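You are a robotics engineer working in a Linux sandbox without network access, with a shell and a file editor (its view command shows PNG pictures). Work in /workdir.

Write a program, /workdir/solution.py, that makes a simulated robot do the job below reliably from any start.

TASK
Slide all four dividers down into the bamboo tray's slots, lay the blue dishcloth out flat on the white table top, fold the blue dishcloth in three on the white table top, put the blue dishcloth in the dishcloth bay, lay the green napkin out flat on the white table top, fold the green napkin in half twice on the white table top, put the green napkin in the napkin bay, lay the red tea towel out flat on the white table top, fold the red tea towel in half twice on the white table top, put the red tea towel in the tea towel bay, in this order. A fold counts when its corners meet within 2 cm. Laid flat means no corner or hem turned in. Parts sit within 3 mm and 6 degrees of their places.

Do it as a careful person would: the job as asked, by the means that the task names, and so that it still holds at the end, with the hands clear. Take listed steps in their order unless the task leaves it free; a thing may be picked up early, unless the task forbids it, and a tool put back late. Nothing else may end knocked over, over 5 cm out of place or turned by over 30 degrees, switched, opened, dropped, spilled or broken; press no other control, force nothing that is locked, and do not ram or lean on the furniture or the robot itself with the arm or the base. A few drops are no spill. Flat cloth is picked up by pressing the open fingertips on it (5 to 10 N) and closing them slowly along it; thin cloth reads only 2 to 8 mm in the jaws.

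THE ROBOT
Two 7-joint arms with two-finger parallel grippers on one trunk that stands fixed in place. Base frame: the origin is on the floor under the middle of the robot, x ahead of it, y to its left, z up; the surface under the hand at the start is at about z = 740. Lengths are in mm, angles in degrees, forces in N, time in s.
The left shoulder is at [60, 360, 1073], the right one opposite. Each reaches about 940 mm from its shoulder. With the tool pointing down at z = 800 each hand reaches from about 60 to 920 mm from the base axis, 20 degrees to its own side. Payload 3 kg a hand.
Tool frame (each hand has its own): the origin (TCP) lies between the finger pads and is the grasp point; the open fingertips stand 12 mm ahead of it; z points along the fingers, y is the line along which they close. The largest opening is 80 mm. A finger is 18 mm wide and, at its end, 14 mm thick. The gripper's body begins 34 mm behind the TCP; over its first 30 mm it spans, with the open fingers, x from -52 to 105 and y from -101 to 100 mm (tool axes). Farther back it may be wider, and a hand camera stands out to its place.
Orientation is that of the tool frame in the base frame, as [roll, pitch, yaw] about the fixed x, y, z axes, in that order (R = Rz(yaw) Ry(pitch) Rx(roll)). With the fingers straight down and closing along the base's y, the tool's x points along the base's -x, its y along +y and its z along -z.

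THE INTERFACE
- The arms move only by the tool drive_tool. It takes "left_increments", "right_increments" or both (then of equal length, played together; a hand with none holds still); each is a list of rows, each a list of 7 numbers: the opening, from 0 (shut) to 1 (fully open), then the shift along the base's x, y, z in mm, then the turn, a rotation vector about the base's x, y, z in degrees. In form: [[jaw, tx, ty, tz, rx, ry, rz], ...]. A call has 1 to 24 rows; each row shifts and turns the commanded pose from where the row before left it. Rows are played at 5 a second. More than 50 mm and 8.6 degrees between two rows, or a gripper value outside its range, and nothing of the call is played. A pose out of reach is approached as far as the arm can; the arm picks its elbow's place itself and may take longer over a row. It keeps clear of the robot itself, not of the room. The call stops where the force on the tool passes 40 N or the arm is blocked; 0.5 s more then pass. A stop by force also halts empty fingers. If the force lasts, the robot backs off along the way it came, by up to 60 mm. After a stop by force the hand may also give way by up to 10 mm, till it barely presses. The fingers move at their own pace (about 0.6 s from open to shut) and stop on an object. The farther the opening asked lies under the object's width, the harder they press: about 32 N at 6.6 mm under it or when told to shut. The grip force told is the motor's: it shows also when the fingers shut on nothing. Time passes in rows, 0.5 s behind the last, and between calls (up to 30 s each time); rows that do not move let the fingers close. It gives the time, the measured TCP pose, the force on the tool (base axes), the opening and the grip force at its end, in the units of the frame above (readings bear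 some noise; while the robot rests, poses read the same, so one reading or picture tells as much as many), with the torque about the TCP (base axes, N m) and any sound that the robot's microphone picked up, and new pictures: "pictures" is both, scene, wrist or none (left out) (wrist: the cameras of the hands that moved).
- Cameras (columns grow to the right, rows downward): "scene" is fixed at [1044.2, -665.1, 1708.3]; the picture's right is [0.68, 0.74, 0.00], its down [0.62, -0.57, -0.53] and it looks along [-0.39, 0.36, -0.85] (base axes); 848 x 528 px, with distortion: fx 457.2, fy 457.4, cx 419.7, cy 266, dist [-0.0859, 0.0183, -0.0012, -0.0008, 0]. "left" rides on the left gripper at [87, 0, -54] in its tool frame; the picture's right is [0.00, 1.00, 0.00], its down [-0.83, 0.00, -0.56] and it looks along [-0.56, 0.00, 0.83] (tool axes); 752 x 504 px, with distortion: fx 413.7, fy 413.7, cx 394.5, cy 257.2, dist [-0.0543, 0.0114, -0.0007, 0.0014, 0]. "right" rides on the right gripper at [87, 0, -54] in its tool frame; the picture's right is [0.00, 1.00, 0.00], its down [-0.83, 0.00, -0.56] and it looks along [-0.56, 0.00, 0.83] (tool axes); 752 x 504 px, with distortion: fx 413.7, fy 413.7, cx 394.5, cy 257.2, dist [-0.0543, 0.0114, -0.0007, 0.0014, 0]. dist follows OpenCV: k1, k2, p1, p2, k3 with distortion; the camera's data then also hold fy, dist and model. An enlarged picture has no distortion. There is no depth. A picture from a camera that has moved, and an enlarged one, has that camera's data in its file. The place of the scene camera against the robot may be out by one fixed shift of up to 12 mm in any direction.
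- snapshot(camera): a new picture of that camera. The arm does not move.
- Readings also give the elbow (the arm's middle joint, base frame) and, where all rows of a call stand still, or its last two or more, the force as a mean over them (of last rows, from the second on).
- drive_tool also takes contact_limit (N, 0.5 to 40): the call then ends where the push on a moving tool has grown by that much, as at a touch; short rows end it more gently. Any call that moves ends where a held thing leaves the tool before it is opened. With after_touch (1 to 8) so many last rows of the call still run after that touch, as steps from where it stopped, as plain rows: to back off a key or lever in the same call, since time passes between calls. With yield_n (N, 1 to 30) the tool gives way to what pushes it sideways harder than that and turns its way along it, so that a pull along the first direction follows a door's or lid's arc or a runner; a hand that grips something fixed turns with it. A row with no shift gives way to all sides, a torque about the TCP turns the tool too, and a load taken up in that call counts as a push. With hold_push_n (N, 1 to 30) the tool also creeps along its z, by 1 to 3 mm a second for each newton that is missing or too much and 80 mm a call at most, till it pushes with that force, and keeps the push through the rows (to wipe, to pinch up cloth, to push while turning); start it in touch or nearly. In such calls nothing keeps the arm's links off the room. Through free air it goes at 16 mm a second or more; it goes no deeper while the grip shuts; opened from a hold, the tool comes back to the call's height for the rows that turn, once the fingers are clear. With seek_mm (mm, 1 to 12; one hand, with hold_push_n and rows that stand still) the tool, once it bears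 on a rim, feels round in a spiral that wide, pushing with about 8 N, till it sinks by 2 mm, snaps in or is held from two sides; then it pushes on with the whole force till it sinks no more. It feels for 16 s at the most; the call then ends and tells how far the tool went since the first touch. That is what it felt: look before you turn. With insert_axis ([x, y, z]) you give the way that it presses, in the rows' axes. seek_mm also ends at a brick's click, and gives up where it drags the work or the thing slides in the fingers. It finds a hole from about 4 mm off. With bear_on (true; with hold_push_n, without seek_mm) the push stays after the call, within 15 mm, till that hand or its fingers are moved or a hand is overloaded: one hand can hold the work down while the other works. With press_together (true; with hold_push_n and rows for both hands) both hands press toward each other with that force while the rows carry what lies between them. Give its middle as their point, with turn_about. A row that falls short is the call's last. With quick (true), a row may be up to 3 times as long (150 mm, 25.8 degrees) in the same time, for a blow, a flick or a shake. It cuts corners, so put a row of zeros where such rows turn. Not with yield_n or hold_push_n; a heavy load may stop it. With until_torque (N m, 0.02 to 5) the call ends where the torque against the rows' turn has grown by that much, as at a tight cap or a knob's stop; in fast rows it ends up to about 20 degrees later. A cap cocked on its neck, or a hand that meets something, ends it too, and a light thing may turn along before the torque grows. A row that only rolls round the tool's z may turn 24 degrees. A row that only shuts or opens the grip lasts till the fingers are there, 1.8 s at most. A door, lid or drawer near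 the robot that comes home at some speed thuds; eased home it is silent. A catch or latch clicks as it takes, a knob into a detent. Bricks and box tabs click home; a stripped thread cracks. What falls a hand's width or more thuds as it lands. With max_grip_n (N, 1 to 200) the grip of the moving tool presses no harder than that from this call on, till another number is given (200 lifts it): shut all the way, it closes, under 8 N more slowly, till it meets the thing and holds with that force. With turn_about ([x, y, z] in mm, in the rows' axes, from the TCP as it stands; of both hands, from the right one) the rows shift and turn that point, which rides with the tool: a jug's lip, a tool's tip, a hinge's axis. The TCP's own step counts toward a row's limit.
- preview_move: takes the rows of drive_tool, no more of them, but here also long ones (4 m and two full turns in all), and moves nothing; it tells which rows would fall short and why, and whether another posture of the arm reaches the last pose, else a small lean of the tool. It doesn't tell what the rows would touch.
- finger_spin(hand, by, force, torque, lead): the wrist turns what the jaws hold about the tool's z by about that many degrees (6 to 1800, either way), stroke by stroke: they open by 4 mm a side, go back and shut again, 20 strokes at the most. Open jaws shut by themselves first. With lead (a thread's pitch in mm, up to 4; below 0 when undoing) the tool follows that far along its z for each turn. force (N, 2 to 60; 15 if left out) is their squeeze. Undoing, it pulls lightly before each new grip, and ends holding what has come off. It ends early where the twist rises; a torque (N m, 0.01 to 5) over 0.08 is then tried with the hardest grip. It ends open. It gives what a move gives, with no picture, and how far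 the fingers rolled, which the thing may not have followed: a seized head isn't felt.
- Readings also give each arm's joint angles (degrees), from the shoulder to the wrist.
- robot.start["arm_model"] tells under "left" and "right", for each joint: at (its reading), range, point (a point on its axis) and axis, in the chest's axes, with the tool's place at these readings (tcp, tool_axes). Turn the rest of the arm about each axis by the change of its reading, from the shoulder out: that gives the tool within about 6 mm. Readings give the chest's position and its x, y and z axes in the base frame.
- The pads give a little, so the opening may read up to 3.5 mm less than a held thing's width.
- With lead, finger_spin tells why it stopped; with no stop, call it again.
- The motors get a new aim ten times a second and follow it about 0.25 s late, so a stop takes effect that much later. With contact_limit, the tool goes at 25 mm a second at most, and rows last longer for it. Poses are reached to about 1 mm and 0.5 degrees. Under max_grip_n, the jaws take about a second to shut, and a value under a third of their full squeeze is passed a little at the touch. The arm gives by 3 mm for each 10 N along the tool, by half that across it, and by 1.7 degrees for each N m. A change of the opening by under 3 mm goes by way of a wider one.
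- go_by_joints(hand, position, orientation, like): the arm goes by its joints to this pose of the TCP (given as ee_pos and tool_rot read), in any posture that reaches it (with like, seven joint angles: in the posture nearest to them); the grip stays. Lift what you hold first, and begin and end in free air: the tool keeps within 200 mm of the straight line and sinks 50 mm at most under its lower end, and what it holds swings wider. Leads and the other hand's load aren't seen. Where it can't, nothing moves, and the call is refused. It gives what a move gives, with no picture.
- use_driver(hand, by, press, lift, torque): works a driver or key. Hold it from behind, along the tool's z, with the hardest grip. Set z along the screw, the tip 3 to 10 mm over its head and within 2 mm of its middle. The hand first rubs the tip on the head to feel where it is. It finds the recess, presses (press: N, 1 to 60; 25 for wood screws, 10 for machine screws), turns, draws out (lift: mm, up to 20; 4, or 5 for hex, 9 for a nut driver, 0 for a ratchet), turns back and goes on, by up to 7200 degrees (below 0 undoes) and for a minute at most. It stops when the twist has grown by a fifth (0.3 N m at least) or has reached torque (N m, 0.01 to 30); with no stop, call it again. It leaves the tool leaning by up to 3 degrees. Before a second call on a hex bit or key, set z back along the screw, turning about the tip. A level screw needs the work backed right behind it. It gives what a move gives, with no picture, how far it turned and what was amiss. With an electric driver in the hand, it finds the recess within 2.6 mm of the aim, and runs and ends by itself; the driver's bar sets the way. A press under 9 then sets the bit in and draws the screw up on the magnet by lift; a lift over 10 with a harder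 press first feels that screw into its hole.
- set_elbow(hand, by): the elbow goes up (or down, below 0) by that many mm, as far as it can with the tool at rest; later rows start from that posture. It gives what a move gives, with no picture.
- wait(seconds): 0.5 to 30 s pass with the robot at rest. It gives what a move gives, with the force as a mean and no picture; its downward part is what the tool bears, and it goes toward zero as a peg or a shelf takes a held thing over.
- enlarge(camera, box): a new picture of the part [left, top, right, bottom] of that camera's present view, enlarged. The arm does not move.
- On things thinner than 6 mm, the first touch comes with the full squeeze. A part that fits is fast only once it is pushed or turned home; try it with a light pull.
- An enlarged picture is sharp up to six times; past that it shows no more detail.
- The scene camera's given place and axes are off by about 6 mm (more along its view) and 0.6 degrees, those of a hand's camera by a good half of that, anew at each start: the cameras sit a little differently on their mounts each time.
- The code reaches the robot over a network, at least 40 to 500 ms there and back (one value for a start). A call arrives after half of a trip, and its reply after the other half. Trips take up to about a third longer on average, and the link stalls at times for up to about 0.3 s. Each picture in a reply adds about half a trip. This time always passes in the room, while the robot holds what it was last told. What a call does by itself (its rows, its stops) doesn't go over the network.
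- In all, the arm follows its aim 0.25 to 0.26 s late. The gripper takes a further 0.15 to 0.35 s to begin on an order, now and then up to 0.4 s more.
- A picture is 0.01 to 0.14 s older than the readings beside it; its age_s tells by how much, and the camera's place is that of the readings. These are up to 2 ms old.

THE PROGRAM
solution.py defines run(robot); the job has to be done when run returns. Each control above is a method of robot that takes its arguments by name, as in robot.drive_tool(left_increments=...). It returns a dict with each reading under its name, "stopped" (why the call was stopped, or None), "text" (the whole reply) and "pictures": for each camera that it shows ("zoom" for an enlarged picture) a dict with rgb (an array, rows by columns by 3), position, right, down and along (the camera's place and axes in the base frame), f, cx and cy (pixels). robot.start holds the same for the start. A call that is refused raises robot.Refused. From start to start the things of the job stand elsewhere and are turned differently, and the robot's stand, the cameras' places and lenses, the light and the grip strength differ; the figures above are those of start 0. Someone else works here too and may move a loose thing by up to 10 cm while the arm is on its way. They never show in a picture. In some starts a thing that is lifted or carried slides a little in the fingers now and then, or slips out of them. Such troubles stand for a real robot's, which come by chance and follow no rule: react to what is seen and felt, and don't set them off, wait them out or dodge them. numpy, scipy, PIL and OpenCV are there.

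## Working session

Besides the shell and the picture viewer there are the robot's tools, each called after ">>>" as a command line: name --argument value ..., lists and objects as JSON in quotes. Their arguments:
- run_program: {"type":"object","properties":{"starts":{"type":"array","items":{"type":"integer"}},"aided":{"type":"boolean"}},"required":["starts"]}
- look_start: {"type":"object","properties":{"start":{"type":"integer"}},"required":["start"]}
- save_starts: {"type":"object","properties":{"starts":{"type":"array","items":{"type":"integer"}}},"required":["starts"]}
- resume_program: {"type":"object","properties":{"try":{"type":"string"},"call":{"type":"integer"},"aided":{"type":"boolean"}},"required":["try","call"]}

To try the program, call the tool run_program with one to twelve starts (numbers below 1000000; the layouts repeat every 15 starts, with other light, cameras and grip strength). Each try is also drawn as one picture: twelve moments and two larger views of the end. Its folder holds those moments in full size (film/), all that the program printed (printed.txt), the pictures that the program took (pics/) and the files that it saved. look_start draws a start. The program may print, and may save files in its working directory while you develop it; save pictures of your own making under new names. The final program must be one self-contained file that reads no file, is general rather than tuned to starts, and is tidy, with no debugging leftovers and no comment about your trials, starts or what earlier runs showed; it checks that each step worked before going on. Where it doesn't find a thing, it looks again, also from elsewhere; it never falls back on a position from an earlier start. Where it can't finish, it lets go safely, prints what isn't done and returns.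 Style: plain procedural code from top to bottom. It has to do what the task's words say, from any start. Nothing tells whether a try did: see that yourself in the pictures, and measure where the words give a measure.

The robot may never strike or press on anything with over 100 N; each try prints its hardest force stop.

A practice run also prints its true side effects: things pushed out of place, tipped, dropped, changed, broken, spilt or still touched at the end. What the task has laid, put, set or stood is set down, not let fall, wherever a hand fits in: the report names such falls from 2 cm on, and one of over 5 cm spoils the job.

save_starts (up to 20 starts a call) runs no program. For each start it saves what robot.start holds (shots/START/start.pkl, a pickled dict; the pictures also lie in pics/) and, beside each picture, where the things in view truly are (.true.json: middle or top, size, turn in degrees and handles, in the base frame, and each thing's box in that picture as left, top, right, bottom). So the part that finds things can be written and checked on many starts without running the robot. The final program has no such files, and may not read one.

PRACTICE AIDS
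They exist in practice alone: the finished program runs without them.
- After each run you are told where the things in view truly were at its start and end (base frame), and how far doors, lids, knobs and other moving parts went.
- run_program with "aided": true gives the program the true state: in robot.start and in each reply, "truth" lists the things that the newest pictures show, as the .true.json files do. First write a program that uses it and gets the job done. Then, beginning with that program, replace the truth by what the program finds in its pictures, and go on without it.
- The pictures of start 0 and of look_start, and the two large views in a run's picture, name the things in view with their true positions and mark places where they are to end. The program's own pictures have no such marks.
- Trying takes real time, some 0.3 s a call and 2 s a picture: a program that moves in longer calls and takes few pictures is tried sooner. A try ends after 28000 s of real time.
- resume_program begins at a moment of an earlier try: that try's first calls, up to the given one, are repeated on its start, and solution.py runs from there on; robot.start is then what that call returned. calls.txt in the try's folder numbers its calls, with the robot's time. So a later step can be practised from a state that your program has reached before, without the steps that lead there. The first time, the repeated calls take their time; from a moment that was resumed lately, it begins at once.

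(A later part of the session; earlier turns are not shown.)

```bash
cd /workdir && cat src/g_flatten.py; cat res8.py; cat head.py dev.py
```

```text
# ---------------------------------------------------------------- laying a cloth out flat

def is_flat(name, outline, corners):
    short, long = CLOTHS[name]["sides"]
    misfit = min(np.abs(side_lengths(corners) - [a, b, a, b]).max() for a, b in ((short, long), (long, short)))
    return misfit < 12 and max(departure(outline, corners)) < 8 and corners[:, 0].min() > state["edge"]


def within_reach(hand, corner):
    return reach_margin(hand, corner["tip"] + 20 * heading(corner["inward"]) + 20 * UP, DOWN) > 0


def rate_pair(name, outline, right, left):
    """How much two corners promise as a pair, on which side of them the cloth lies, and whether a whole hem joins them."""
    short, long = CLOTHS[name]["sides"]
    chord = left["tip"] - right["tip"]
    distance, axis = np.linalg.norm(chord), bearing(chord)
    behind = np.mean([heading(c["inward"]) @ heading(axis - 90) for c in (right, left)])
    facing = 1 if behind > 0 else -1
    first, last = (left, right) if facing > 0 else (right, left)
    between = np.roll(outline, -first["index"], 0)[:(last["index"] - first["index"]) % len(outline) + 1]
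    straight = np.abs(np.cross(between - right["tip"], unit(chord))[:, 2]).max() < 12
    whole = straight and min(abs(distance - short), abs(distance - long)) < 14
    fit = ((140 < distance < long + 25) * (10 < axis < 170) * (1.3 if whole else 0.3 + min(distance / long, 1) ** 3) * (2.5 if whole else 1)
           * min(abs(behind) * 1.5 + 0.1, 1) * (1.2 - abs(axis - 90) / 300))
    return right["worth"] * left["worth"] * fit * within_reach("right", right) * within_reach("left", left), facing, whole


def lay_out_flat(name, near, y):
    """Take the cloth by corner after corner and draw it out, till it lies flat. Gives its corners, or None."""
    short, long = CLOTHS[name]["sides"]
    tried, let_go, area, action = [], [], 0, None
    for n in range(16):
        view, outline, cut = see_cloth(name, near)
        if outline is None:
            return None
        frame, share = quadrangle_of(outline), area_of(outline) / short / long
        corners = [c for c in corners_of(outline, cut, CLOTHS[name]["leg"]) if c["tip"][0] > state["edge"] + 5][:7]
        tried = tried[-4:] if abs(area_of(outline) - area) < 2500 else []
        area = area_of(outline)
        for c in corners:
            c["tries"] = sum(np.linalg.norm(c["tip"] - tip) < 15 for tip in tried)
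            pinched = any(np.linalg.norm((c["tip"] - p)[:2]) < 70 for p in let_go)
            c["worth"] = (c["rating"] + 0.05) * 0.6 ** c["tries"] * (0.3 if pinched else 1)
        pairs = [(*rate_pair(name, outline, a, b), a, b) for a in corners for b in corners if a is not b]
        score, facing, whole, right, left = max(pairs, key=lambda pair: pair[0], default=(0,) * 5)
        single = max((c for c in corners if any(within_reach(h, c) for h in HANDS)), key=lambda c: c["worth"], default=None)
        chosen = [right, left] if score > (0.03 if n else 0.12) else [single] if single else []
        gap = min(42 + 10 * max([c["tries"] for c in chosen], default=0), 68)
        if is_flat(name, outline, frame):
            action = "flat"
        elif len(chosen) == 2 and action == "lay" and share > 0.78:
            action = "draw"
        elif action in ("lay", "draw") and share > 0.95:
            action = "wait"
        elif len(chosen) == 2:
            spots, turns, cost = corner_grip(outline, right["tip"], left["tip"], facing, gap)
            astride = whole and share > 0.56 and gap == 42 and min(right["rating"], left["rating"]) > 0.35
            action = "lay" if astride or cost < 200 else "hang"
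        else:
            action = "hang" if single else "move"
        state["note"](view, outline, corners, chosen, n, action + "*" * (action == "lay" and bool(astride)), share, frame)
        if action == "flat":
            return frame
        if state["reply"]["time"] > state["cap"]:
            return None
        near = np.array([650, y, TABLE])
        if action == "wait":
            take_reply(state["robot"].wait(seconds=12))
        elif action == "draw":
            room = min(right["tip"][0], left["tip"][0]) - state["edge"] - 8
            distance = min(60, room) if facing > 0 else np.clip(state["edge"] + 25 + short - frame[1:3, 0].min() + (long - short) * (np.linalg.norm(left["tip"] - right["tip"]) < 300), 40, 85)
            draw_smooth(right["tip"], left["tip"], facing, distance)
            let_go = [p - [facing * distance, 0, 0] for p in let_go]
        elif action == "lay":
            tried += [c["tip"] for c in chosen]
            hem = (take_side(right["tip"], left["tip"], facing, [("astride", 16, 60)] * 2) if astride
                   else take_hem(spots, turns, (gap, gap), facing, gap + OVERLAP))
            if hem and stretch_and_lay(name, hem, y):
                let_go, tried = [position(hand) for hand in HANDS], []
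            else:
                action = None
        elif action == "hang":
            tried.append(single["tip"])
            let_go = [p] if (p := hang_and_draw(name, outline, single, y, gap)) is not None else let_go
        else:
            move_heap(outline, np.array([640, y, TABLE]))
    return None
exec(open('/workdir/head.py').read())
def truth(name, tag):
    t = dev.things(state['robot'].truth or [], name)
    if t:
        c = np.array(t[0]['corners']); print(tag, 'true', c.astype(int).tolist(), 'top', t[0]['top_z'], 'spread', round(max(np.linalg.norm(a - b) for a in c for b in c)))
def show(name, near, tag, height=300):
    view = look('right', np.array(near, float) - [0.15 * height, 0, 0], height, 180 if near[1] > -300 else 150, park('left'))
    state['n'] += 1; truth(name, tag)
    keep = state['tray'].copy(); state['tray'][1] -= 100
    outline, cut = outline_of(view, name); state['tray'] = keep
    q = quadrangle_of(outline)
    print(tag, state['reply']['time'], 'area', round(area_of(outline)), side_lengths(q), np.array(departure(outline, q)))
    cv2.imwrite('f%02d.png' % state['n'], dev.draw(globals(), view, outline, [], q, '%d %s' % (state['k'], tag)))
    return outline, q
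def take_edge(edge, inward, yaw, depth, lean, force, thick):
    hand, gap, u = 'right', depth + 8, heading(inward)
    R = tool(yaw, lean, inward); y = R[:, 1] * np.sign(R[:, 1] @ u)
    p = at(edge + depth * u, TABLE + thick) - FINGERTIP * R[:, 2] - gap / 2 * y
    p[2] = max(p[2], TABLE + FINGERTIP * math.cos(math.radians(lean)) + (gap / 2 + 14) * math.sin(math.radians(lean)))
    go(both(way(hand, p + 80 * UP, R, gap, speed=450), park('left')))
    go(way(hand, p + 25 * UP, speed=140), way(hand, p + 3 * UP, speed=50))
    go(way(hand, rows=5), hold_push_n=force); print('pressed', position(hand), p, state['reply']['right_force'])
    state['watch']('pressed')
    p = aim(hand)[0]
    go(way(hand, jaw=gap * 7 / 8), way(hand, p + at(y, 0) * (gap - 8) * 7 / 16, jaw=0, rows=7), way(hand, p + at(y, 0) * (gap - 8) / 2), way(hand, rows=2), hold_push_n=force)
    print('closed', position(hand), opening(hand), state['reply']['right_force'], state['reply']['stopped'])
    state['watch']('closed')
def tow(length, travel, wall, end_y, spin=0):
    hand = 'right'; p, R, _ = aim(hand); yaw = yaw_and_swing(hand, R)[0]
    tail = p - length * heading(travel)
    go(way(hand, p + 12 * UP + 0 * heading(travel), tool(yaw), speed=60))
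    if spin:
        n = 6
        go(*[way(hand, at(tail + (length + 4 * k) * heading(travel + spin * k / n), p[2] + 14), tool(yaw + spin * k / n), speed=120) for k in range(1, n + 1)])
        state['watch']('turned')
    x = aim(hand)[0][0]
    go(way(hand, [x, wall + 90, p[2] + 18], speed=120), way(hand, [x, wall + 25, 825], speed=120), way(hand, [x, wall - 30, 825], speed=120))
    state['watch']('rim')
    go(way(hand, [x, wall - 70, 815], speed=100), way(hand, [x, end_y + 40, 782], speed=100), way(hand, [x, end_y, 770], speed=80), way(hand, [x, end_y, 764], speed=40))
    state['watch']('in'); print('held', opening(hand))
    go(way(hand, jaw=36), way(hand, rows=2), way(hand, [x, end_y, 850], speed=100))
    return np.array([x, end_y + length / 2, TABLE])
def run(robot):
    k = int(os.getcwd().split('start')[-1])
    y = {90: -556, 89: -454.4, 95: -505}.get(k, -505)
    robot = dev.resumed(globals(), robot); dev.restore(globals(), '027_start%d' % k); y = state['tray'][1]; state['k'] = k; watcher(60)
    print('real', time.strftime('%X'))
    name = 'green napkin' if k == 90 else 'blue dishcloth'
    outline, q = show(name, [600, -70, TABLE] if k == 90 else [690, 0, TABLE], 'before', 330)
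    if k == 90:
        q = seen_along(q, 0)
        take_edge((q[0] + q[3]) / 2, 0, 90, 32, 0, 3, 6)
        near = tow(105, 180, y + 158, y - 20, 90)
    else:
        q = seen_along(q, 0); edge = (q[0] + q[1]) / 2; inward = bearing(q[2] + q[3] - q[0] - q[1])
        if k == 89:
            take_edge(edge, inward, inward - 90, 26, 15, 7, 11)
        else:
            state['press'] = 9
            pinch({'right': (edge + 20 * heading(inward), tool(inward))}, {'right': 80}); state['watch']('closed')
        near = tow(225, -90, y + 158, y - 148 + 42)
    show(name, near, 'stowed', 330)
    print('real', time.strftime('%X'))
import sys, time, os, traceback
sys.path.insert(0, '/workdir')
import dev
dev.load_src(globals()); dev.quiet(globals())
def show(name, near, tag):
    view, outline, cut = see_cloth(name, near, 380)
    q = quadrangle_of(outline); state['n'] += 1
    print(tag, state['reply']['time'], 'area', round(area_of(outline)), side_lengths(q), np.array(departure(outline, q)))
    cv2.imwrite('r%d.png' % state['n'], dev.draw(globals(), view, outline, [], q, '%d %s' % (state['k'], tag)))
    return outline, q
def flatten(name, near, y, astride, cap):
    short, long = CLOTHS[name]['sides']
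    tried = []; last = 0; laid = False; let = []
    for n in range(11):
        view, outline, cut = see_cloth(name, near)
        if outline is None: return
        corners = [q for q in corners_of(outline, cut) if q['tip'][0] > state['edge'] + 5][:7]
        for q in corners:
            q['again'] = sum(np.linalg.norm(q['tip'] - t) < 15 for t in tried); q['clean'] = q['rating'] > 0.6
            q['rating'] = (q['rating'] + 0.05) * 0.6 ** q['again'] * 0.5 ** any(np.linalg.norm(q['tip'][:2] - t[:2]) < 60 for t in let)
        q4 = quadrangle_of(outline); near = middle_of(outline); L = side_lengths(q4); dep = departure(outline, q4); share = area_of(outline) / short / long
        print('round', n, state['reply']['time'], 'share', round(share, 3), L, np.array(dep))
        flat = min(np.abs(L - [short, long, short, long]).max(), np.abs(L - [long, short, long, short]).max()) < 13 and max(dep) < 8
        def ok(h, q): return reach_margin(h, q['tip'] + 20 * heading(q['inward']) + 20 * UP, DOWN) > 0
        def facing(a, b): return np.mean([heading(q['inward']) @ heading(bearing(b['tip'] - a['tip']) - 90) for q in (a, b)])
        def fit(a, b):
            d = np.linalg.norm(a['tip'] - b['tip']); axis = bearing(b['tip'] - a['tip'])
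            return (d > 140) * (d < long + 25) * (0.3 + min(d / long, 1) ** 3) * (10 < axis < 170) * np.clip(abs(facing(a, b)) * 1.5 + 0.1, 0, 1) * (1.2 - 0.3 * abs(axis - 90) / 90)
        pairs = [(a['rating'] * b['rating'] * fit(a, b), a, b) for a in corners for b in corners if a is not b and ok('right', a) and ok('left', b)]
        pair = max(pairs, key=lambda p: p[0]) if pairs else None
        two = pair and pair[0] > (0.03 if n else 0.12)
        ones = [q for q in corners if ok('left', q) or ok('right', q)]
        one = max(ones, key=lambda q: q['rating']) if ones else None
        chosen = pair[1:] if two else [one] if one else []
        gap = min(42 + 10 * max([q['again'] for q in chosen] + [0]), 68)
        tried = tried[-4:] * (abs(area_of(outline) - last) < 2500) + [q['tip'] for q in chosen]; last = area_of(outline)
        smooth = two and laid and share > 0.83
        side = two and pair[1]['clean'] and pair[2]['clean'] and min(abs(np.linalg.norm(pair[1]['tip'] - pair[2]['tip']) - l) for l in (short, long)) < 20
        state['n'] += 1
        cv2.imwrite('r%d.png' % state['n'], dev.draw(globals(), view, outline, corners, [] if flat else [q['tip'] for q in chosen],
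                    '%d r%d %s' % (state['k'], n, 'flat' if flat else 'draw' if smooth else 'astride' if side and astride and gap == 42 else '')))
        if flat: return q4
        if state['reply']['time'] > cap: return
        laid = False; let = []
        if two:
            f = 1 if facing(*pair[1:]) > 0 else -1
            spots, turns, cost = corner_grip(outline, pair[1]['tip'], pair[2]['tip'], f, gap)
            print('grip', f, np.round(turns), round(cost))
            two = cost < 200
        if smooth:
            draw_smooth(pair[1]['tip'], pair[2]['tip'], f, min(60, min(pair[1]['tip'][0], pair[2]['tip'][0]) - state['edge'] - 8) if f > 0 else 60); tried = []
        elif two:
            if side and astride and gap == 42: hem = take_side(pair[1]['tip'], pair[2]['tip'], f, [('astride', 15, 58)] * 2)
            else: hem = take_hem(spots, turns, (gap, gap), f, gap + OVERLAP)
            if hem:
                laid = stretch_and_lay(name, hem, y); let = [position(h) for h in HANDS] * laid; tried = []
        elif one: hang_and_draw(name, outline, one, y, gap)
        else: move_heap(outline, np.array([640, y, TABLE]))
        near = np.array([650, y, TABLE])
def side_toward(q, outward):
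    k = max(range(4), key=lambda k: unit(q[k] + q[k - 1] - 2 * q.mean(0)) @ heading(outward))
    return q[k], q[k - 1], (side_lengths(q)[k] + side_lengths(q)[k - 2]) / 2
def closeup(hand, target, yaw, tag, dist=150, tilt=45):
    R = tool(yaw, tilt - CAMERA_PITCH, yaw)
    along = R @ np.array([-0.5635, 0, 0.826])
    eye = np.array(target, float) - dist * along
    p = eye - R @ CAMERA_IN_TOOL
    go(way(hand, at(position(hand), 900), speed=400), way(hand, at(p, 900), R, 80, speed=400), way(hand, p, speed=200), pictures='wrist')
    cv2.imwrite(tag + '.png', state['reply']['pictures'][hand]['rgb'][..., ::-1])
def shake(d, n=3):
    rows = [[0, *d, 0, 0, 0]] + [[0, *(-2 * np.array(d)).tolist(), 0, 0, 0], [0, *(2 * np.array(d)).tolist(), 0, 0, 0]] * n + [[0, *(-1 * np.array(d)).tolist(), 0, 0, 0]] + [[0] * 7] * 5
    take_reply(state['robot'].drive_tool(left_increments=rows, right_increments=rows, quick=True)); print('shake', d, opening('left'), opening('right'), state['reply']['stopped'])
def watcher(half=120):
    state['scene'] = state['robot'].snapshot(camera='scene')['pictures']['scene']
    def watch(tag):
        hs = [h for h in HANDS if aim(h)[2] < 5] or ['right']
        p = np.mean([position(h) for h in hs], 0); p[2] = (p[2] + TABLE) / 2
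        dev.zoom(globals(), p, half); print('watch', tag, state['z'], [(opening(h), state['reply'][h + '_finger_force']) for h in hs])
    state['watch'] = watch
"""Development helpers: loads the source parts into one namespace and logs the calls."""
import glob, time, json, os, pickle
import numpy as np, cv2
def load_src(ns, parts=None):
    for f in sorted(glob.glob('/workdir/src/*.py')):
        if parts is None or os.path.basename(f)[0] in parts:
            exec(compile(open(f).read(), f, 'exec'), ns)
class Logged:
    def __init__(s, robot):
        s.r = robot; s.start = robot.start; s.Refused = robot.Refused; s.t0 = time.time(); s.n = 0
        s.log = open('calls.log', 'w'); s.truth = robot.start.get('truth')
    def __getattr__(s, name):
        def call(**kw):
            r = getattr(s.r, name)(**kw); s.n += 1
            if r.get('truth'): s.truth = r['truth']
            opts = {k: v for k, v in kw.items() if 'increments' not in k}
            hs = [h for h in ('left', 'right') if h + '_increments' in kw]
            nrows = len(kw[hs[0] + '_increments']) if hs else 0
            line = '%d real %.0f sim %s %s rows %d %s' % (s.n, time.time() - s.t0, r.get('time'), name, nrows, opts)
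            for h in hs:
                line += ' | %s %s %s f %s w %s' % (h[0], r[h + '_ee_pos'], r[h + '_tool_rot'], r.get(h + '_mean force', r[h + '_force']), r[h + '_grip_width']) + ' j ' + str([round(a) for a in r[h + '_joint angles']])
            if hs:
                tail = r['text'].split('chest axes')[-1].split('\n', 1)
                if len(tail) > 1: line += ' || ' + tail[1].replace('\n', ' / ')[:170]
                odd = [l for l in r['text'].split('chest axes')[0].split('\n') if l and not l.startswith(('time', 'left_', 'right_', 'chest')) and 'joints allow' not in l]
                if odd: line += ' ## ' + ' / '.join(odd)[:250]
            s.log.write(line + '\n'); s.log.flush()
            return r
        return call
def things(truth, name): return [t for t in truth if t['name'] == name]
def load(f):
    c = json.load(open(f[:-4] + '.json'))
    c = {k: (np.array(v) if isinstance(v, list) else v) for k, v in c.items()}
    c['rgb'] = cv2.imread(f)[..., ::-1].copy()
    return c
def top(ns, cam, box, z=742, step=1.0, grid=True):
    im = ns['sample'](cam['rgb'], ns['project'](cam, ns['plane_grid'](box, z, step)))[..., ::-1].copy()
    if grid:
        for x in range(int(np.ceil(box[0] / 50) * 50), int(box[1]), 50):
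            r = int((x - box[0]) / step); cv2.putText(im, str(x), (0, r + 4), 0, 0.35, (0, 0, 255), 1)
            for y in range(int(np.ceil(box[2] / 50) * 50), int(box[3]), 50):
                c = int((y - box[2]) / step); cv2.drawMarker(im, (c, r), (0, 0, 0), cv2.MARKER_CROSS, 3)
        for y in range(int(np.ceil(box[2] / 50) * 50), int(box[3]), 50):
            cv2.putText(im, str(y), (int((y - box[2]) / step) - 10, 10), 0, 0.35, (0, 0, 255), 1)
    return im
def quiet(ns):
    """Send the program's prints to notes.txt."""
    import builtins
    f = open('notes.txt', 'w'); np.set_printoptions(precision=2, suppress=True, linewidth=200)
    def p(*a):
        r = ns['state'].get('robot'); builtins.print('[%s]' % getattr(r, 'n', ''), *a, file=f, flush=True)
    ns['print'] = p; cv2.setNumThreads(1)
def draw(ns, view, outline, corners=(), marks=(), text='', half=None):
    c = (outline.min(0) + outline.max(0)) / 2; h = half or max(np.ptp(outline, axis=0).max() / 2 + 25, 130)
    box = (c[0] - h, c[0] + h, c[1] - h, c[1] + h); k = 2 * h / 460
    im = top(ns, view, box, 742, k)
    px = lambda p: (int((p[1] - box[2]) / k), int((p[0] - box[0]) / k))
    for p in outline[::3]: cv2.circle(im, px(p), 0, (0, 255, 255))
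    for q in corners:
        if q['rating'] > 0.04:
            cv2.line(im, px(q['tip']), px(q['tip'] - 10 * ns['heading'](q['inward'])), (0, 0, 0), 1)
            cv2.putText(im, '%d/%d' % (q['rating'] * 100, q['angle']), px(q['tip'] - 14 * ns['heading'](q['inward']) - [0, 10, 0]), 0, 0.45, (160, 0, 160), 1)
    for p in marks: cv2.circle(im, px(p), 8, (0, 200, 255), 2)
    cv2.putText(im, text, (30, 30), 0, 0.55, (0, 0, 0), 2)
    return im[:460, :460]
class Cap(Exception): pass
def dump_dividers(ns):
    """Practice only: get the dividers out of the work area by the true state."""
    st, go, way, tool, at = ns['state'], ns['go'], ns['way'], ns['tool'], ns['at']
    y = st['tray'][1]
    for rep in range(3):
        ns['look']('right', (640, y + 330), 480, 90)
        ds = [d for d in things(st['robot'].truth, 'tray divider') if d['centre'][1] > y + 200 and d['centre'][2] > 700]
        if not ds: break
        for d in sorted(ds, key=lambda d: d['centre'][0]):
            p = at(d['centre'], max(d['centre'][2] + 10, 754)); a = d['yaw'] % 180
            lean = next((l for l in range(0, 40, 2) if ns['reach_margin']('right', p, tool(a, l, a - 90)) > 0), 40)
            R = tool(a, lean, a - 90)
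            go(way('right', p - 70 * R[:, 2], R, 44 if d['centre'][2] > 755 else 70, speed=600), way('right', p, speed=200), way('right', jaw=0))
            go(way('right', p + [-20, 0, 100], speed=300), way('right', [560 + 10 * ds.index(d), y - 200, 880], tool(0), speed=600), way('right', jaw=70))
def bin_cloth(ns, name, to=None):
    st, go, way, at = ns['state'], ns['go'], ns['way'], ns['at']
    t = things(st['robot'].start['truth'], name)[0]; p = at(t['centre'], 760)
    h = 'left' if to is not None else 'right'
    if h == 'right' and ns['reach_margin'](h, p, ns['DOWN']) < -30:
        bin_cloth(ns, name, np.array([620., 0, 0])); p = np.array([620., 0, 760])
    yaw = ns['tool'](-90 * ns['SIDE'][h])
    go(ns['both'](ns['carry'](h, p + [0, 0, 90], yaw, jaw=70, speed=500), ns['park'](ns['OTHER'][h])), ns['carry'](h, p + [0, 0, 6], yaw, speed=150), way(h, jaw=0))
    to = np.array([800, st['tray'][1] - 50, 0]) if to is None else to
    go(ns['carry'](h, at(p, 950), yaw), ns['carry'](h, at(to, 950), yaw, speed=400), ns['carry'](h, at(to, 800), yaw), way(h, jaw=70), ns['carry'](h, at(to, 950), yaw, speed=400))
def sweep_dividers(ns):
    """Practice only: shove the dividers off the near edge, by the true state."""
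    st, go, way, tool, at = ns['state'], ns['go'], ns['way'], ns['tool'], ns['at']
    y = st['tray'][1]
    ds = [d for d in things(st['robot'].start['truth'], 'tray divider')]
    for rep in range(3):
        if not ds: break
        d = max(ds, key=lambda d: d['centre'][0]); x = d['centre'][0] + abs(np.cos(np.radians(d['yaw']))) * 60 + 30
        yy = d['centre'][1] if rep else np.mean([e['centre'][1] for e in ds])
        R = ns['reaching']('right', np.array([x, yy, 775]), tool(0))
        go(way('right', [x, yy, 850], R, 80, speed=600), way('right', [x, yy, 772], speed=300), way('right', [min(x, 780), yy, 770], tool(0), speed=240), way('right', [435, yy, 770], speed=240), way('right', [435, yy, 900], speed=600))
        ns['look']('right', (640, y + 330), 480, 90)
        ds = [d for d in things(st['robot'].truth, 'tray divider') if d['centre'][1] > y + 190 and d['centre'][2] > 700]

def resumed(ns, robot, edge=460, y=-505):
    robot = Logged(robot); ns['begin'](robot); st = ns['state']
    st.update(edge=edge, tray=np.array([752., y, 740, 0, 0, 0]), drop=5, n=0, k=0, bite=0, press=7, watch=lambda tag: None); st['way round'] = 1
    return robot
def zoom(ns, p, half=110):
    st = ns['state']; cam = st['scene']; c = ns['project'](cam, np.array(p, float))
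    r = st['robot'].enlarge(camera='scene', box=[int(max(c[0] - half, 0)), int(max(c[1] - half * 0.62, 0)), int(min(c[0] + half, 848)), int(min(c[1] + half * 0.62, 528))])
    st['z'] = st.get('z', 0) + 1
    cv2.imwrite('z%02d.png' % st['z'], r['pictures']['zoom']['rgb'][..., ::-1])
def restore(ns, folder):
    """Practice only: the calibration that an earlier try printed."""
    import re
    st = ns['state']
    for line in open('/workdir/runs/%s/notes.txt' % folder):
        groups = [np.array(g.split(), float) for g in re.findall(r'\[([-0-9. e]+)\]', line)[1:]]
        if ' calibrated ' in line:
            st['tray'] = groups[0]; st['mount']['right'] = groups[1]; st['edge'] = float(line.split()[-1])
        elif re.match(r'\[\d+\] left \d+ \[', line): st['mount']['left'] = groups[0]
```

```bash
cd /workdir && cat src/d_dividers.py
```

```text
# ---------------------------------------------------------------- putting the dividers in

GRIP_HEIGHT = 36.0
CARRY_HEIGHT = TABLE + TRAY_RIM + GRIP_HEIGHT + 22


def survey():
    """Find the table's edge and the tray, and learn how the right camera sits on its mount."""
    views, pose = [], None
    for target, tilt in (((700, -480), 24), ((620, -300), 0), ((620, -650), 0)):
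        if pose is None:
            views.append(look("right", target, 500, 0, park("left"), tilts=(tilt,)))
            state["edge"] = table_edge(views)
            pose = None if state["edge"] is None else search_tray(views)
    for _ in range(3):
        if pose is None:
            return False
        views = [look("right", pose[:2] + [20, 0], 420, 170),
                 look("right", pose[:2] + [0, 20], 420, 90),
                 look("right", pose[:2] + [-100, 20], 300, 50, tilts=(34,)),
                 look("right", pose[:2] + [-110, 0], 380, 0, tilts=(20,))]
        pose = search_tray(views[1:2])
        if pose is not None:
            pose = fit_outline(views[1:2], TRAY, pose, (16, 6))[0]
            pose, points, mount = fit_outline(views, TRAY, pose, (14, 8, 4, 2), calibrate=True)
            views = [remounted(v, mount) for v in views]
            if all(len(fit_outline([v], TRAY, pose, (2,), free=[])[1]) > 30 for v in views):
                break
    else:
        return False
    state["mount"]["right"] = mount
    state["edge"] = table_edge(views) or state["edge"]
    state["tray"] = pose
    labels = [placed(pose, [[(side * x + dx, y, TRAY_FLOOR) for y in range(-44, 45, 2)]
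                            for x in BAYS.values() for dx in (-5, 0, 5)]) for side in (1, -1)]
    lettering = [np.abs(np.diff(sample(views[1]["logs"], project(views[1], p))[..., 0], 2)).mean() for p in labels]
    state["way round"] = 1 if lettering[0] > lettering[1] else -1
    note("calibrated", pose, len(points), mount, lettering, state["edge"])
    return True


def locate_tray():
    """Measure the tray's pose anew; gives the picture, or None where the tray isn't found."""
    for height, yaw in ((420, 90), (480, 150), (500, 30)):
        view = look("right", state["tray"][:2] + [0, 20], height, yaw)
        pose, points, _ = fit_outline([view], tray_shape(), state["tray"], (10, 4, 2))
        if not tray_is_pinned(points):
            pose = search_tray([view])
            if pose is None:
                continue
            pose, points, _ = fit_outline([view], tray_shape(), pose, (24, 10, 4, 2))
        if tray_is_pinned(points):
            state["tray"] = pose
            note("tray", pose[[0, 1, 3]], len(points))
            return view
    return None


def slot_place(n, tray=None):
    return placed(state["tray"] if tray is None else tray, [slot_offset(n), 0, 0])


def holds(hand, width):
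    return abs(opening(hand) - width) < 4


def let_go_of_wood(hand="right", gap=28):
    go(way(hand, jaw=gap), way(hand, at(aim(hand)[0], max(aim(hand)[0][2], CARRY_HEIGHT) + 10), speed=200))


def slide_tray(goal):
    """Slide the tray over the table to a pose, by the seated divider that is best in reach."""
    def ease(n):
        ends = [slot_place(n, pose) + (TRAY_RIM + 30) * UP for pose in (state["tray"], goal)]
        return min(0, *[reach_margin("right", p, DOWN) for p in ends]) - abs(slot_offset(n)) / 50

    n = max(state["filled"], key=ease)
    grip, R = slot_place(n) + (TRAY_RIM - 3) * UP, tool(state["tray"][3] + 90)
    go(way("right", at(grip, CARRY_HEIGHT), R, 28, speed=450))
    if not go(way("right", grip + 22 * UP), way("right", grip, speed=60))["stopped"]:
        go(way("right", jaw=0))
        if holds("right", DIVIDER_THICKNESS):
            go(way("right", at(slot_place(n, goal), grip[2]), tool(goal[3] + 90), speed=110))
            state["tray"] = goal.copy()
    let_go_of_wood()


def finger_room(p, R, gap, others):
    """How far the open fingers stay from the tray and from the other dividers."""
    points = [(x, side * (gap / 2 + y), z) for x in (-9, 9) for side in (-1, 1)
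              for y, z in ((0, 12), (7, 12), (14, 12), (7, 4), (14, 4), (14, -4), (19, -11), (24, -18), (12, -18), (30, -28))]
    things = [(tray_shape(), state["tray"])] + [(DIVIDER, other) for other in others]
    return min(distance_to(shape, pose, p + np.array(points) @ R.T).min() for shape, pose in things)


def free_spot(views, others):
    """The pose in which a divider could stand clear of everything, where both hands reach it."""
    box = (state["edge"] + 15, 800, state["tray"][1] + 100, state["tray"][1] + 700)
    grid = plane_grid(box, TABLE + 20, 5.0)
    free = (table_map(views, box, TABLE, 5.0, lambda logs: is_table(logs) | is_walnut(logs, 55)) > 0.4) & ~inside_tray(grid, 5)
    for other in others:
        free &= distance_to(DIVIDER, other, grid) > 3
    room = 5 * ndimage.distance_transform_edt(np.pad(ndimage.binary_closing(free, iterations=1), 1))[1:-1, 1:-1]
    far = np.maximum(np.linalg.norm(grid[..., :2] + [0, 55] - SHOULDER["left"][:2], axis=-1) - 740, 0)
    best = (-np.inf, None)
    for yaw in range(60, 121, 3):
        line = np.zeros((61, 61), bool)
        line[tuple(np.int32(np.outer(heading(yaw)[:2], np.arange(-30, 31)) + 30.5))] = True
        score = np.minimum(ndimage.minimum_filter(room, footprint=line, mode="constant"), 55) - far / 3 - abs(yaw - 90) / 8
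        if score.max() > best[0]:
            best = (score.max(), np.r_[grid.reshape(-1, 3)[score.argmax()], yaw, 0, 0])
    return best[1]


def stand_divider_down(hand, spot, R):
    """Stand the held divider on the table with the fingers over this spot, pressed level, and let go."""
    height = max(aim(hand)[0][2], CARRY_HEIGHT + 20)
    go(way(hand, at(aim(hand)[0], height), speed=120), way(hand, at(spot, height), R, speed=200))
    if opening(hand) > 8:
        go(way(hand, at(spot, TABLE + 75), speed=120))
        go(way(hand, at(spot, TABLE + FINGERTIP + 1), speed=25), contact_limit=8)
    let_go_of_wood(hand, max(opening(hand) + 12, 24))


def fetch_divider(pose):
    """Draw a divider that stands beyond upright reach nearer, with the hand leaning out to it."""
    yaw = pose[3] % 180
    choices = [(lean, along) for lean in range(0, 23, 2) for along in sorted(range(-120, 121, 20), key=abs)]
    choices.sort(key=lambda c: c[0] + abs(c[1]) / 12)
    margins = [reach_margin("right", placed(pose, [along, 0, 13]), tool(yaw, lean, yaw - 90)) for lean, along in choices]
    lean, along = choices[int(np.argmax(np.minimum(margins, 1)))]
    grip, R = placed(pose, [along, 0, 13]), tool(yaw, lean, yaw - 90)
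    note("fetch", pose[[0, 1, 3]], lean, along)
    go(way("right", grip - 80 * R[:, 2] - 15 * heading(yaw - 90), R, 44, speed=450))
    if not go(way("right", grip - 25 * R[:, 2]), way("right", grip, speed=100))["stopped"]:
        go(way("right", jaw=0))
        if holds("right", DIVIDER_THICKNESS):
            nearer = grip + [min(720 - pose[0], -60), 10, 1]
            go(way("right", grip + [-25, 0, 2], speed=80), way("right", nearer, tool(yaw), speed=120))
            go(way("right", nearer - 10 * UP, speed=25), contact_limit=4)
    let_go_of_wood(gap=36)


def pick_divider(pose):
    """Measure a standing divider from right above, and lift it by its middle. Gives its pose, or None."""
    view = look("right", pose, 390, pose[3] % 180)
    near = standing_dividers([view], (pose[0] - 150, pose[0] + 150, pose[1] - 250, pose[1] + 250))
    near.sort(key=lambda p: distance_to(DIVIDER, p, pose[:3]))
    if not near or np.linalg.norm(near[0][:2] - pose[:2]) > 40:
        return None
    pose, points, _ = fit_outline([view], DIVIDER, near[0], (3, 2))
    note("pick", pose[[0, 1, 3]], len(points), (points[:, 1] > 5).sum(), (points[:, 1] < -5).sum(), (points[:, 0] > 149).sum(), (points[:, 0] < -149).sum())
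    if min((points[:, 1] > 5).sum(), (points[:, 1] < -5).sum()) < 5 or (np.abs(points[:, 0]) > 149).sum() < 3:
        return None
    grip, R = at(pose, TABLE + GRIP_HEIGHT), tool(pose[3] % 180)
    gap = next((gap for gap in (34, 28, 23) if finger_room(grip, R, gap, near[1:]) > 5), 19)
    go(way("right", grip + 100 * UP, R, 60, speed=450), pictures="wrist")
    again, points, _ = fit_outline([view_of("right")], DIVIDER, pose, (10, 4))
    if len(points) < 12 or (np.abs(own_axes(pose, again[:3]))[:2] > [18, 6]).any():
        note("   again", again - pose, len(points))
        return None
    go(way("right", grip + 22 * UP, jaw=gap), way("right", rows=1))
    if not go(way("right", grip + 12 * UP), way("right", grip, speed=60))["stopped"]:
        go(way("right", jaw=0))
        if holds("right", DIVIDER_THICKNESS):
            state["off middle"] = (position("right") - pose[:3]) @ heading(pose[3] % 180)
            room = min([distance_to(DIVIDER, other, spine(pose)).min() for other in near[1:]], default=100)
            inward = np.clip(state["edge"] + 75 - spine(pose)[:, 0].min(), 0, max(room - 30, 0))
            pose[0] += inward
            go(way("right", grip + [inward, 0, 1], speed=120), way("right", at(pose, CARRY_HEIGHT), speed=150))
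            return pose
    let_go_of_wood(gap=gap)
    return None


def insert_divider(n):
    """Slide the held divider into slot n.

    It is rolled so that one lower edge dips between the ribs, shifted along itself till both ends are
    inside the walls, shifted across till it meets the ribs, and then stood upright and pushed down."""
    yaw = state["tray"][3]
    across, along = heading(yaw), heading(yaw + 90)
    upright = tool(yaw + 90)
    low_edge = upright.T @ (-6 * across - GRIP_HEIGHT * UP)
    middle = slot_place(n) + state["off middle"] * along

    def rolled(edge, roll, **pace):
        R = turn(across, -1.0) @ tool(yaw + 90, roll, yaw)
        return way("right", edge - R @ low_edge, R, **pace)

    edge = middle - 3 * across - 6 * along + (TRAY_RIM + 5) * UP
    if holds("right", DIVIDER_THICKNESS):
        go(way("right", at(middle, CARRY_HEIGHT), upright, speed=220), rolled(edge + 6 * UP, 15), rolled(edge, 15))
    if not holds("right", DIVIDER_THICKNESS):
        return False
    z0 = position("right")[2]
    go(rolled(edge, 15, rows=6), rolled(edge + 12 * along, 15, rows=8), rolled(edge + 8 * along, 15, rows=3),
       rolled(edge + 8 * along - 11 * across, 15, rows=7), hold_push_n=3)
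    z1 = position("right")[2]
    edge = aim("right")[0] + aim("right")[1] @ low_edge
    go(*[rolled(edge, roll) for roll in (12, 9, 6, 3, 0)], hold_push_n=3)
    z2 = position("right")[2]
    seat = TABLE + TRAY_FLOOR + GRIP_HEIGHT
    if holds("right", DIVIDER_THICKNESS):
        go(way("right", at(aim("right")[0] + 0.5 * across, seat - 6), upright, speed=25), contact_limit=8)
    note("insert", n, np.round([z1 - z0, z2 - z0, position("right")[2] - seat], 1), (position("right") - middle)[:2], opening("right"))
    if not holds("right", DIVIDER_THICKNESS) or position("right")[2] > seat + 4:
        return False
    go(way("right", at(middle, seat), speed=25))
    let_go_of_wood()
    return True


def turn_divider_over(spot):
    """Pass a divider that the right hand holds flat to the left one, which stands it on its edge."""
    giving, taking = tool(180, 45, 90), tool(0, 45, -90)
    p = np.array([700.0, state["tray"][1] + TRAY_WIDTH + 70, 880.0])
    grip = p + [-110, 0, 0] + 6 * giving[:, 2] - 10 * taking[:, 2]
    go(way("right", at(p, 900), tool(135), speed=200), both(way("right", p, giving), way("left", grip - 130 * taking[:, 2], taking, 64)))
    if holds("right", DIVIDER_HEIGHT):
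        go(way("left", grip, speed=100))
        go(way("left", jaw=0))
    note("handover", opening("left"), opening("right"), state["reply"]["left_force"])
    if holds("left", DIVIDER_THICKNESS):
        go(way("right", jaw=75), way("right", p - 80 * giving[:, 2], speed=150), way("right", p + [-60, -230, 130], tool(110), speed=400))
        go(way("left", R=tool(0)))
        stand_divider_down("left", spot[:3] + (110 - state["off middle"]) * heading(spot[3]), tool(spot[3] - 180))
    else:
        go(way("left", jaw=70), way("left", grip - 130 * taking[:, 2]), park("left"))
        stand_divider_down("right", spot[:3] - state["off middle"] * heading(spot[3]), tool(spot[3]))
    go(way("left", at(aim("left")[0], 950), jaw=80, speed=400), park("left"))


def shift_stray(top, yaw, standing):
    """Where no finger fits beside a divider, press on its top and draw it toward the side with more room."""
    def room(p):
        return min(distance_to(shape, pose, at(p, TABLE + 40)) for shape, pose in
                   [(tray_shape()[3:] or tray_shape(), state["tray"])] + [(DIVIDER, other) for other in standing])

    shift = max((side * 28 * heading(yaw + 90) for side in (1, -1)), key=lambda s: room(top + 0.6 * s))
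    go(way("right", top + 80 * UP, tool(yaw), 0, speed=450), way("right", top + (FINGERTIP + 12) * UP, speed=120))
    go(way("right", rows=8), hold_push_n=5)
    go(way("right", aim("right")[0] + shift, speed=30), hold_push_n=5)
    let_go_of_wood(gap=0)
    return True


def rescue_divider(views, standing):
    """Find a divider that lies or leans somewhere, and stand it on the table. Gives whether one was moved."""
    y = state["tray"][1]
    views = views + [look("right", (x, y + 40), 430, 90) for x in (500, 640, 800)]
    for shape in DIVIDER_SHAPES:
        strays = stray_dividers(views, shape, (250, 1100, y - 260, y + 700), standing)
        note("strays", np.round(strays, 1).tolist())
        if strays:
            break
    else:
        return False
    pose, yaw = strays[0], strays[0][3] % 180
    close = [look("right", pose[:3] + side * heading(yaw + 90), 380, yaw) for side in (120, 0)]
    box = (pose[0] - 180, pose[0] + 180, pose[1] - 220, pose[1] + 220)
    guesses = [pose, pose + [0, 0, 0, 0, 0, 90]] + stray_dividers(close, shape, box, standing)[:1]
    strays = best_dividers(close + views, shape, guesses, (8, 4, 2), ANYHOW, 0.5, standing)
    note("closer", np.round(strays, 1).tolist())
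    if not strays:
        return False
    pose, yaw = strays[0], strays[0][3] % 180
    axis = axes_of(pose)[:, 0] * -np.sign(axes_of(pose)[:, 0] @ heading(yaw))
    sine, cosine = np.abs(heading(pose[5])[1::-1])
    width, height = 12 * cosine + 41 * sine, 41 * cosine + 12 * sine
    flat, choices = width > height, []
    R = tool(yaw, np.clip(-math.degrees(math.asin(axis[2])), -10, 16) * (width > height), yaw)
    for along in range(-15, 91, 15) if flat else range(-75, 76, 15):
        p = pose[:3] + along * axis + (height / 2 - 6) * UP
        p[2] = max(p[2], TABLE + FINGERTIP + 1.5 + TRAY_FLOOR * inside_tray(p, 35))
        for play in (22, 15, 9):
            room = min(finger_room(p, R, width + play, standing), play / 2, reach_margin("right", p, R) + 15)
            choices.append((room - abs(along - 55 * flat) / 30, room, along, width + play, p))
    _, room, along, gap, grip = max(choices, key=lambda c: c[0])
    note("rescue", flat, room, along, gap, grip)
    if room < 1:
        return shift_stray(pose[:3] + height / 2 * UP, yaw, standing)
    spot = free_spot(views, standing)
    note("spot", spot)
    go(way("right", grip + 70 * UP, R, gap, speed=450), way("right", grip + 30 * UP))
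    go(way("right", grip, speed=25), contact_limit=10)
    go(way("right", jaw=0))
    state["off middle"] = along
    note("gripped", opening("right"), position("right") - grip)
    if opening("right") > 8:
        go(way("right", at(grip, max(grip[2] + 40, CARRY_HEIGHT) + 45), speed=100))
    if holds("right", DIVIDER_HEIGHT):
        turn_divider_over(spot)
    elif opening("right") > 8:
        stand_divider_down("right", spot[:3] - along * heading(spot[3]), tool(spot[3]))
    else:
        let_go_of_wood()
    return True


def put_in_dividers():
    """Fill the four slots, nearest first; the tray is drawn nearer for a slot beyond reach, and put back."""
    filled, waiting, doubt, home = state["filled"], [], False, state["tray"].copy()
    fruitless = 0
    for _ in range(40):
        if len(filled) == 4 or fruitless == 3:
            break
        if not waiting:
            y = state["tray"][1] + TRAY_WIDTH / 2 + 210
            views = [look("right", (x + 50 * fruitless, y), 430, 90 - 25 * fruitless, tilts=(12, 24, 34)) for x in (540, 760)]
            waiting = standing_dividers(views, (0, 1100, y - 320, y + 420), 1.6 if doubt else 0.8)
            note("loose", np.round(waiting, 1)[:, [0, 1, 3]].tolist() if waiting else [])
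            doubt = False
            if len(waiting) + len(filled) < 4 and locate_tray() is not None and rescue_divider(views, waiting):
                waiting, fruitless = [], 0
                continue
            fruitless = 0 if waiting else fruitless + 1
            if not waiting:
                continue
        waiting.sort(key=lambda p: reach_margin("right", p[:3], DOWN) - 130 * (spine(p)[:, 0].min() < state["edge"] + 40))
        pose = waiting.pop()
        if reach_margin("right", at(pose, TABLE + GRIP_HEIGHT + 100), DOWN) < 8:
            fetch_divider(pose)
            waiting = []
            continue
        n = min((k for k in range(4) if k not in filled), key=lambda k: slot_place(k)[0])
        short = next(d for d in range(0, 600, 5) if reach_margin("right", at(slot_place(n), CARRY_HEIGHT) - [d, 0, 0], DOWN) > -3)
        if short and filled and locate_tray() is not None:
            slide_tray(state["tray"] - [short + 10, 0, 0, 0, 0, 0])
        if locate_tray() is None:
            break
        pose = pick_divider(pose)
        if pose is not None and insert_divider(n):
            filled.append(n)
            continue
        waiting, doubt = [], pose is None
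        if holds("right", DIVIDER_THICKNESS):
            stand_divider_down("right", pose, tool(pose[3] % 180))
        else:
            go(way("right", at(aim("right")[0], CARRY_HEIGHT + 60)))
    for _ in range(3):
        if locate_tray() is None or not filled or np.abs(state["tray"] - home).max() < 8 and abs(state["tray"][3] - home[3]) < 3:
            break
        slide_tray(home)
    return len(filled) == 4


def calibrate_left_camera():
    """Learn how the left camera sits on its mount, from the tray, whose pose is known."""
    x, y = state["tray"][:2]
    go(way("right", [330, -620, 1100], tool(60), speed=450))
    views = []
    for eye, yaw, tilt in (((x - 130, y + 380, 1060), -90, 34), ((x - 270, y + 300, 1100), -45, 34),
                           ((x - 110, y + 400, 1150), -110, 25)):
        go(way("left", *camera_pose(eye, yaw, tilt), 80, speed=450), pictures="wrist")
        views.append(view_of("left"))
    _, points, state["mount"]["left"] = fit_outline(views, tray_shape(), state["tray"], (14, 8, 4, 2), [], True)
    note("left", len(points), state["mount"]["left"])
```

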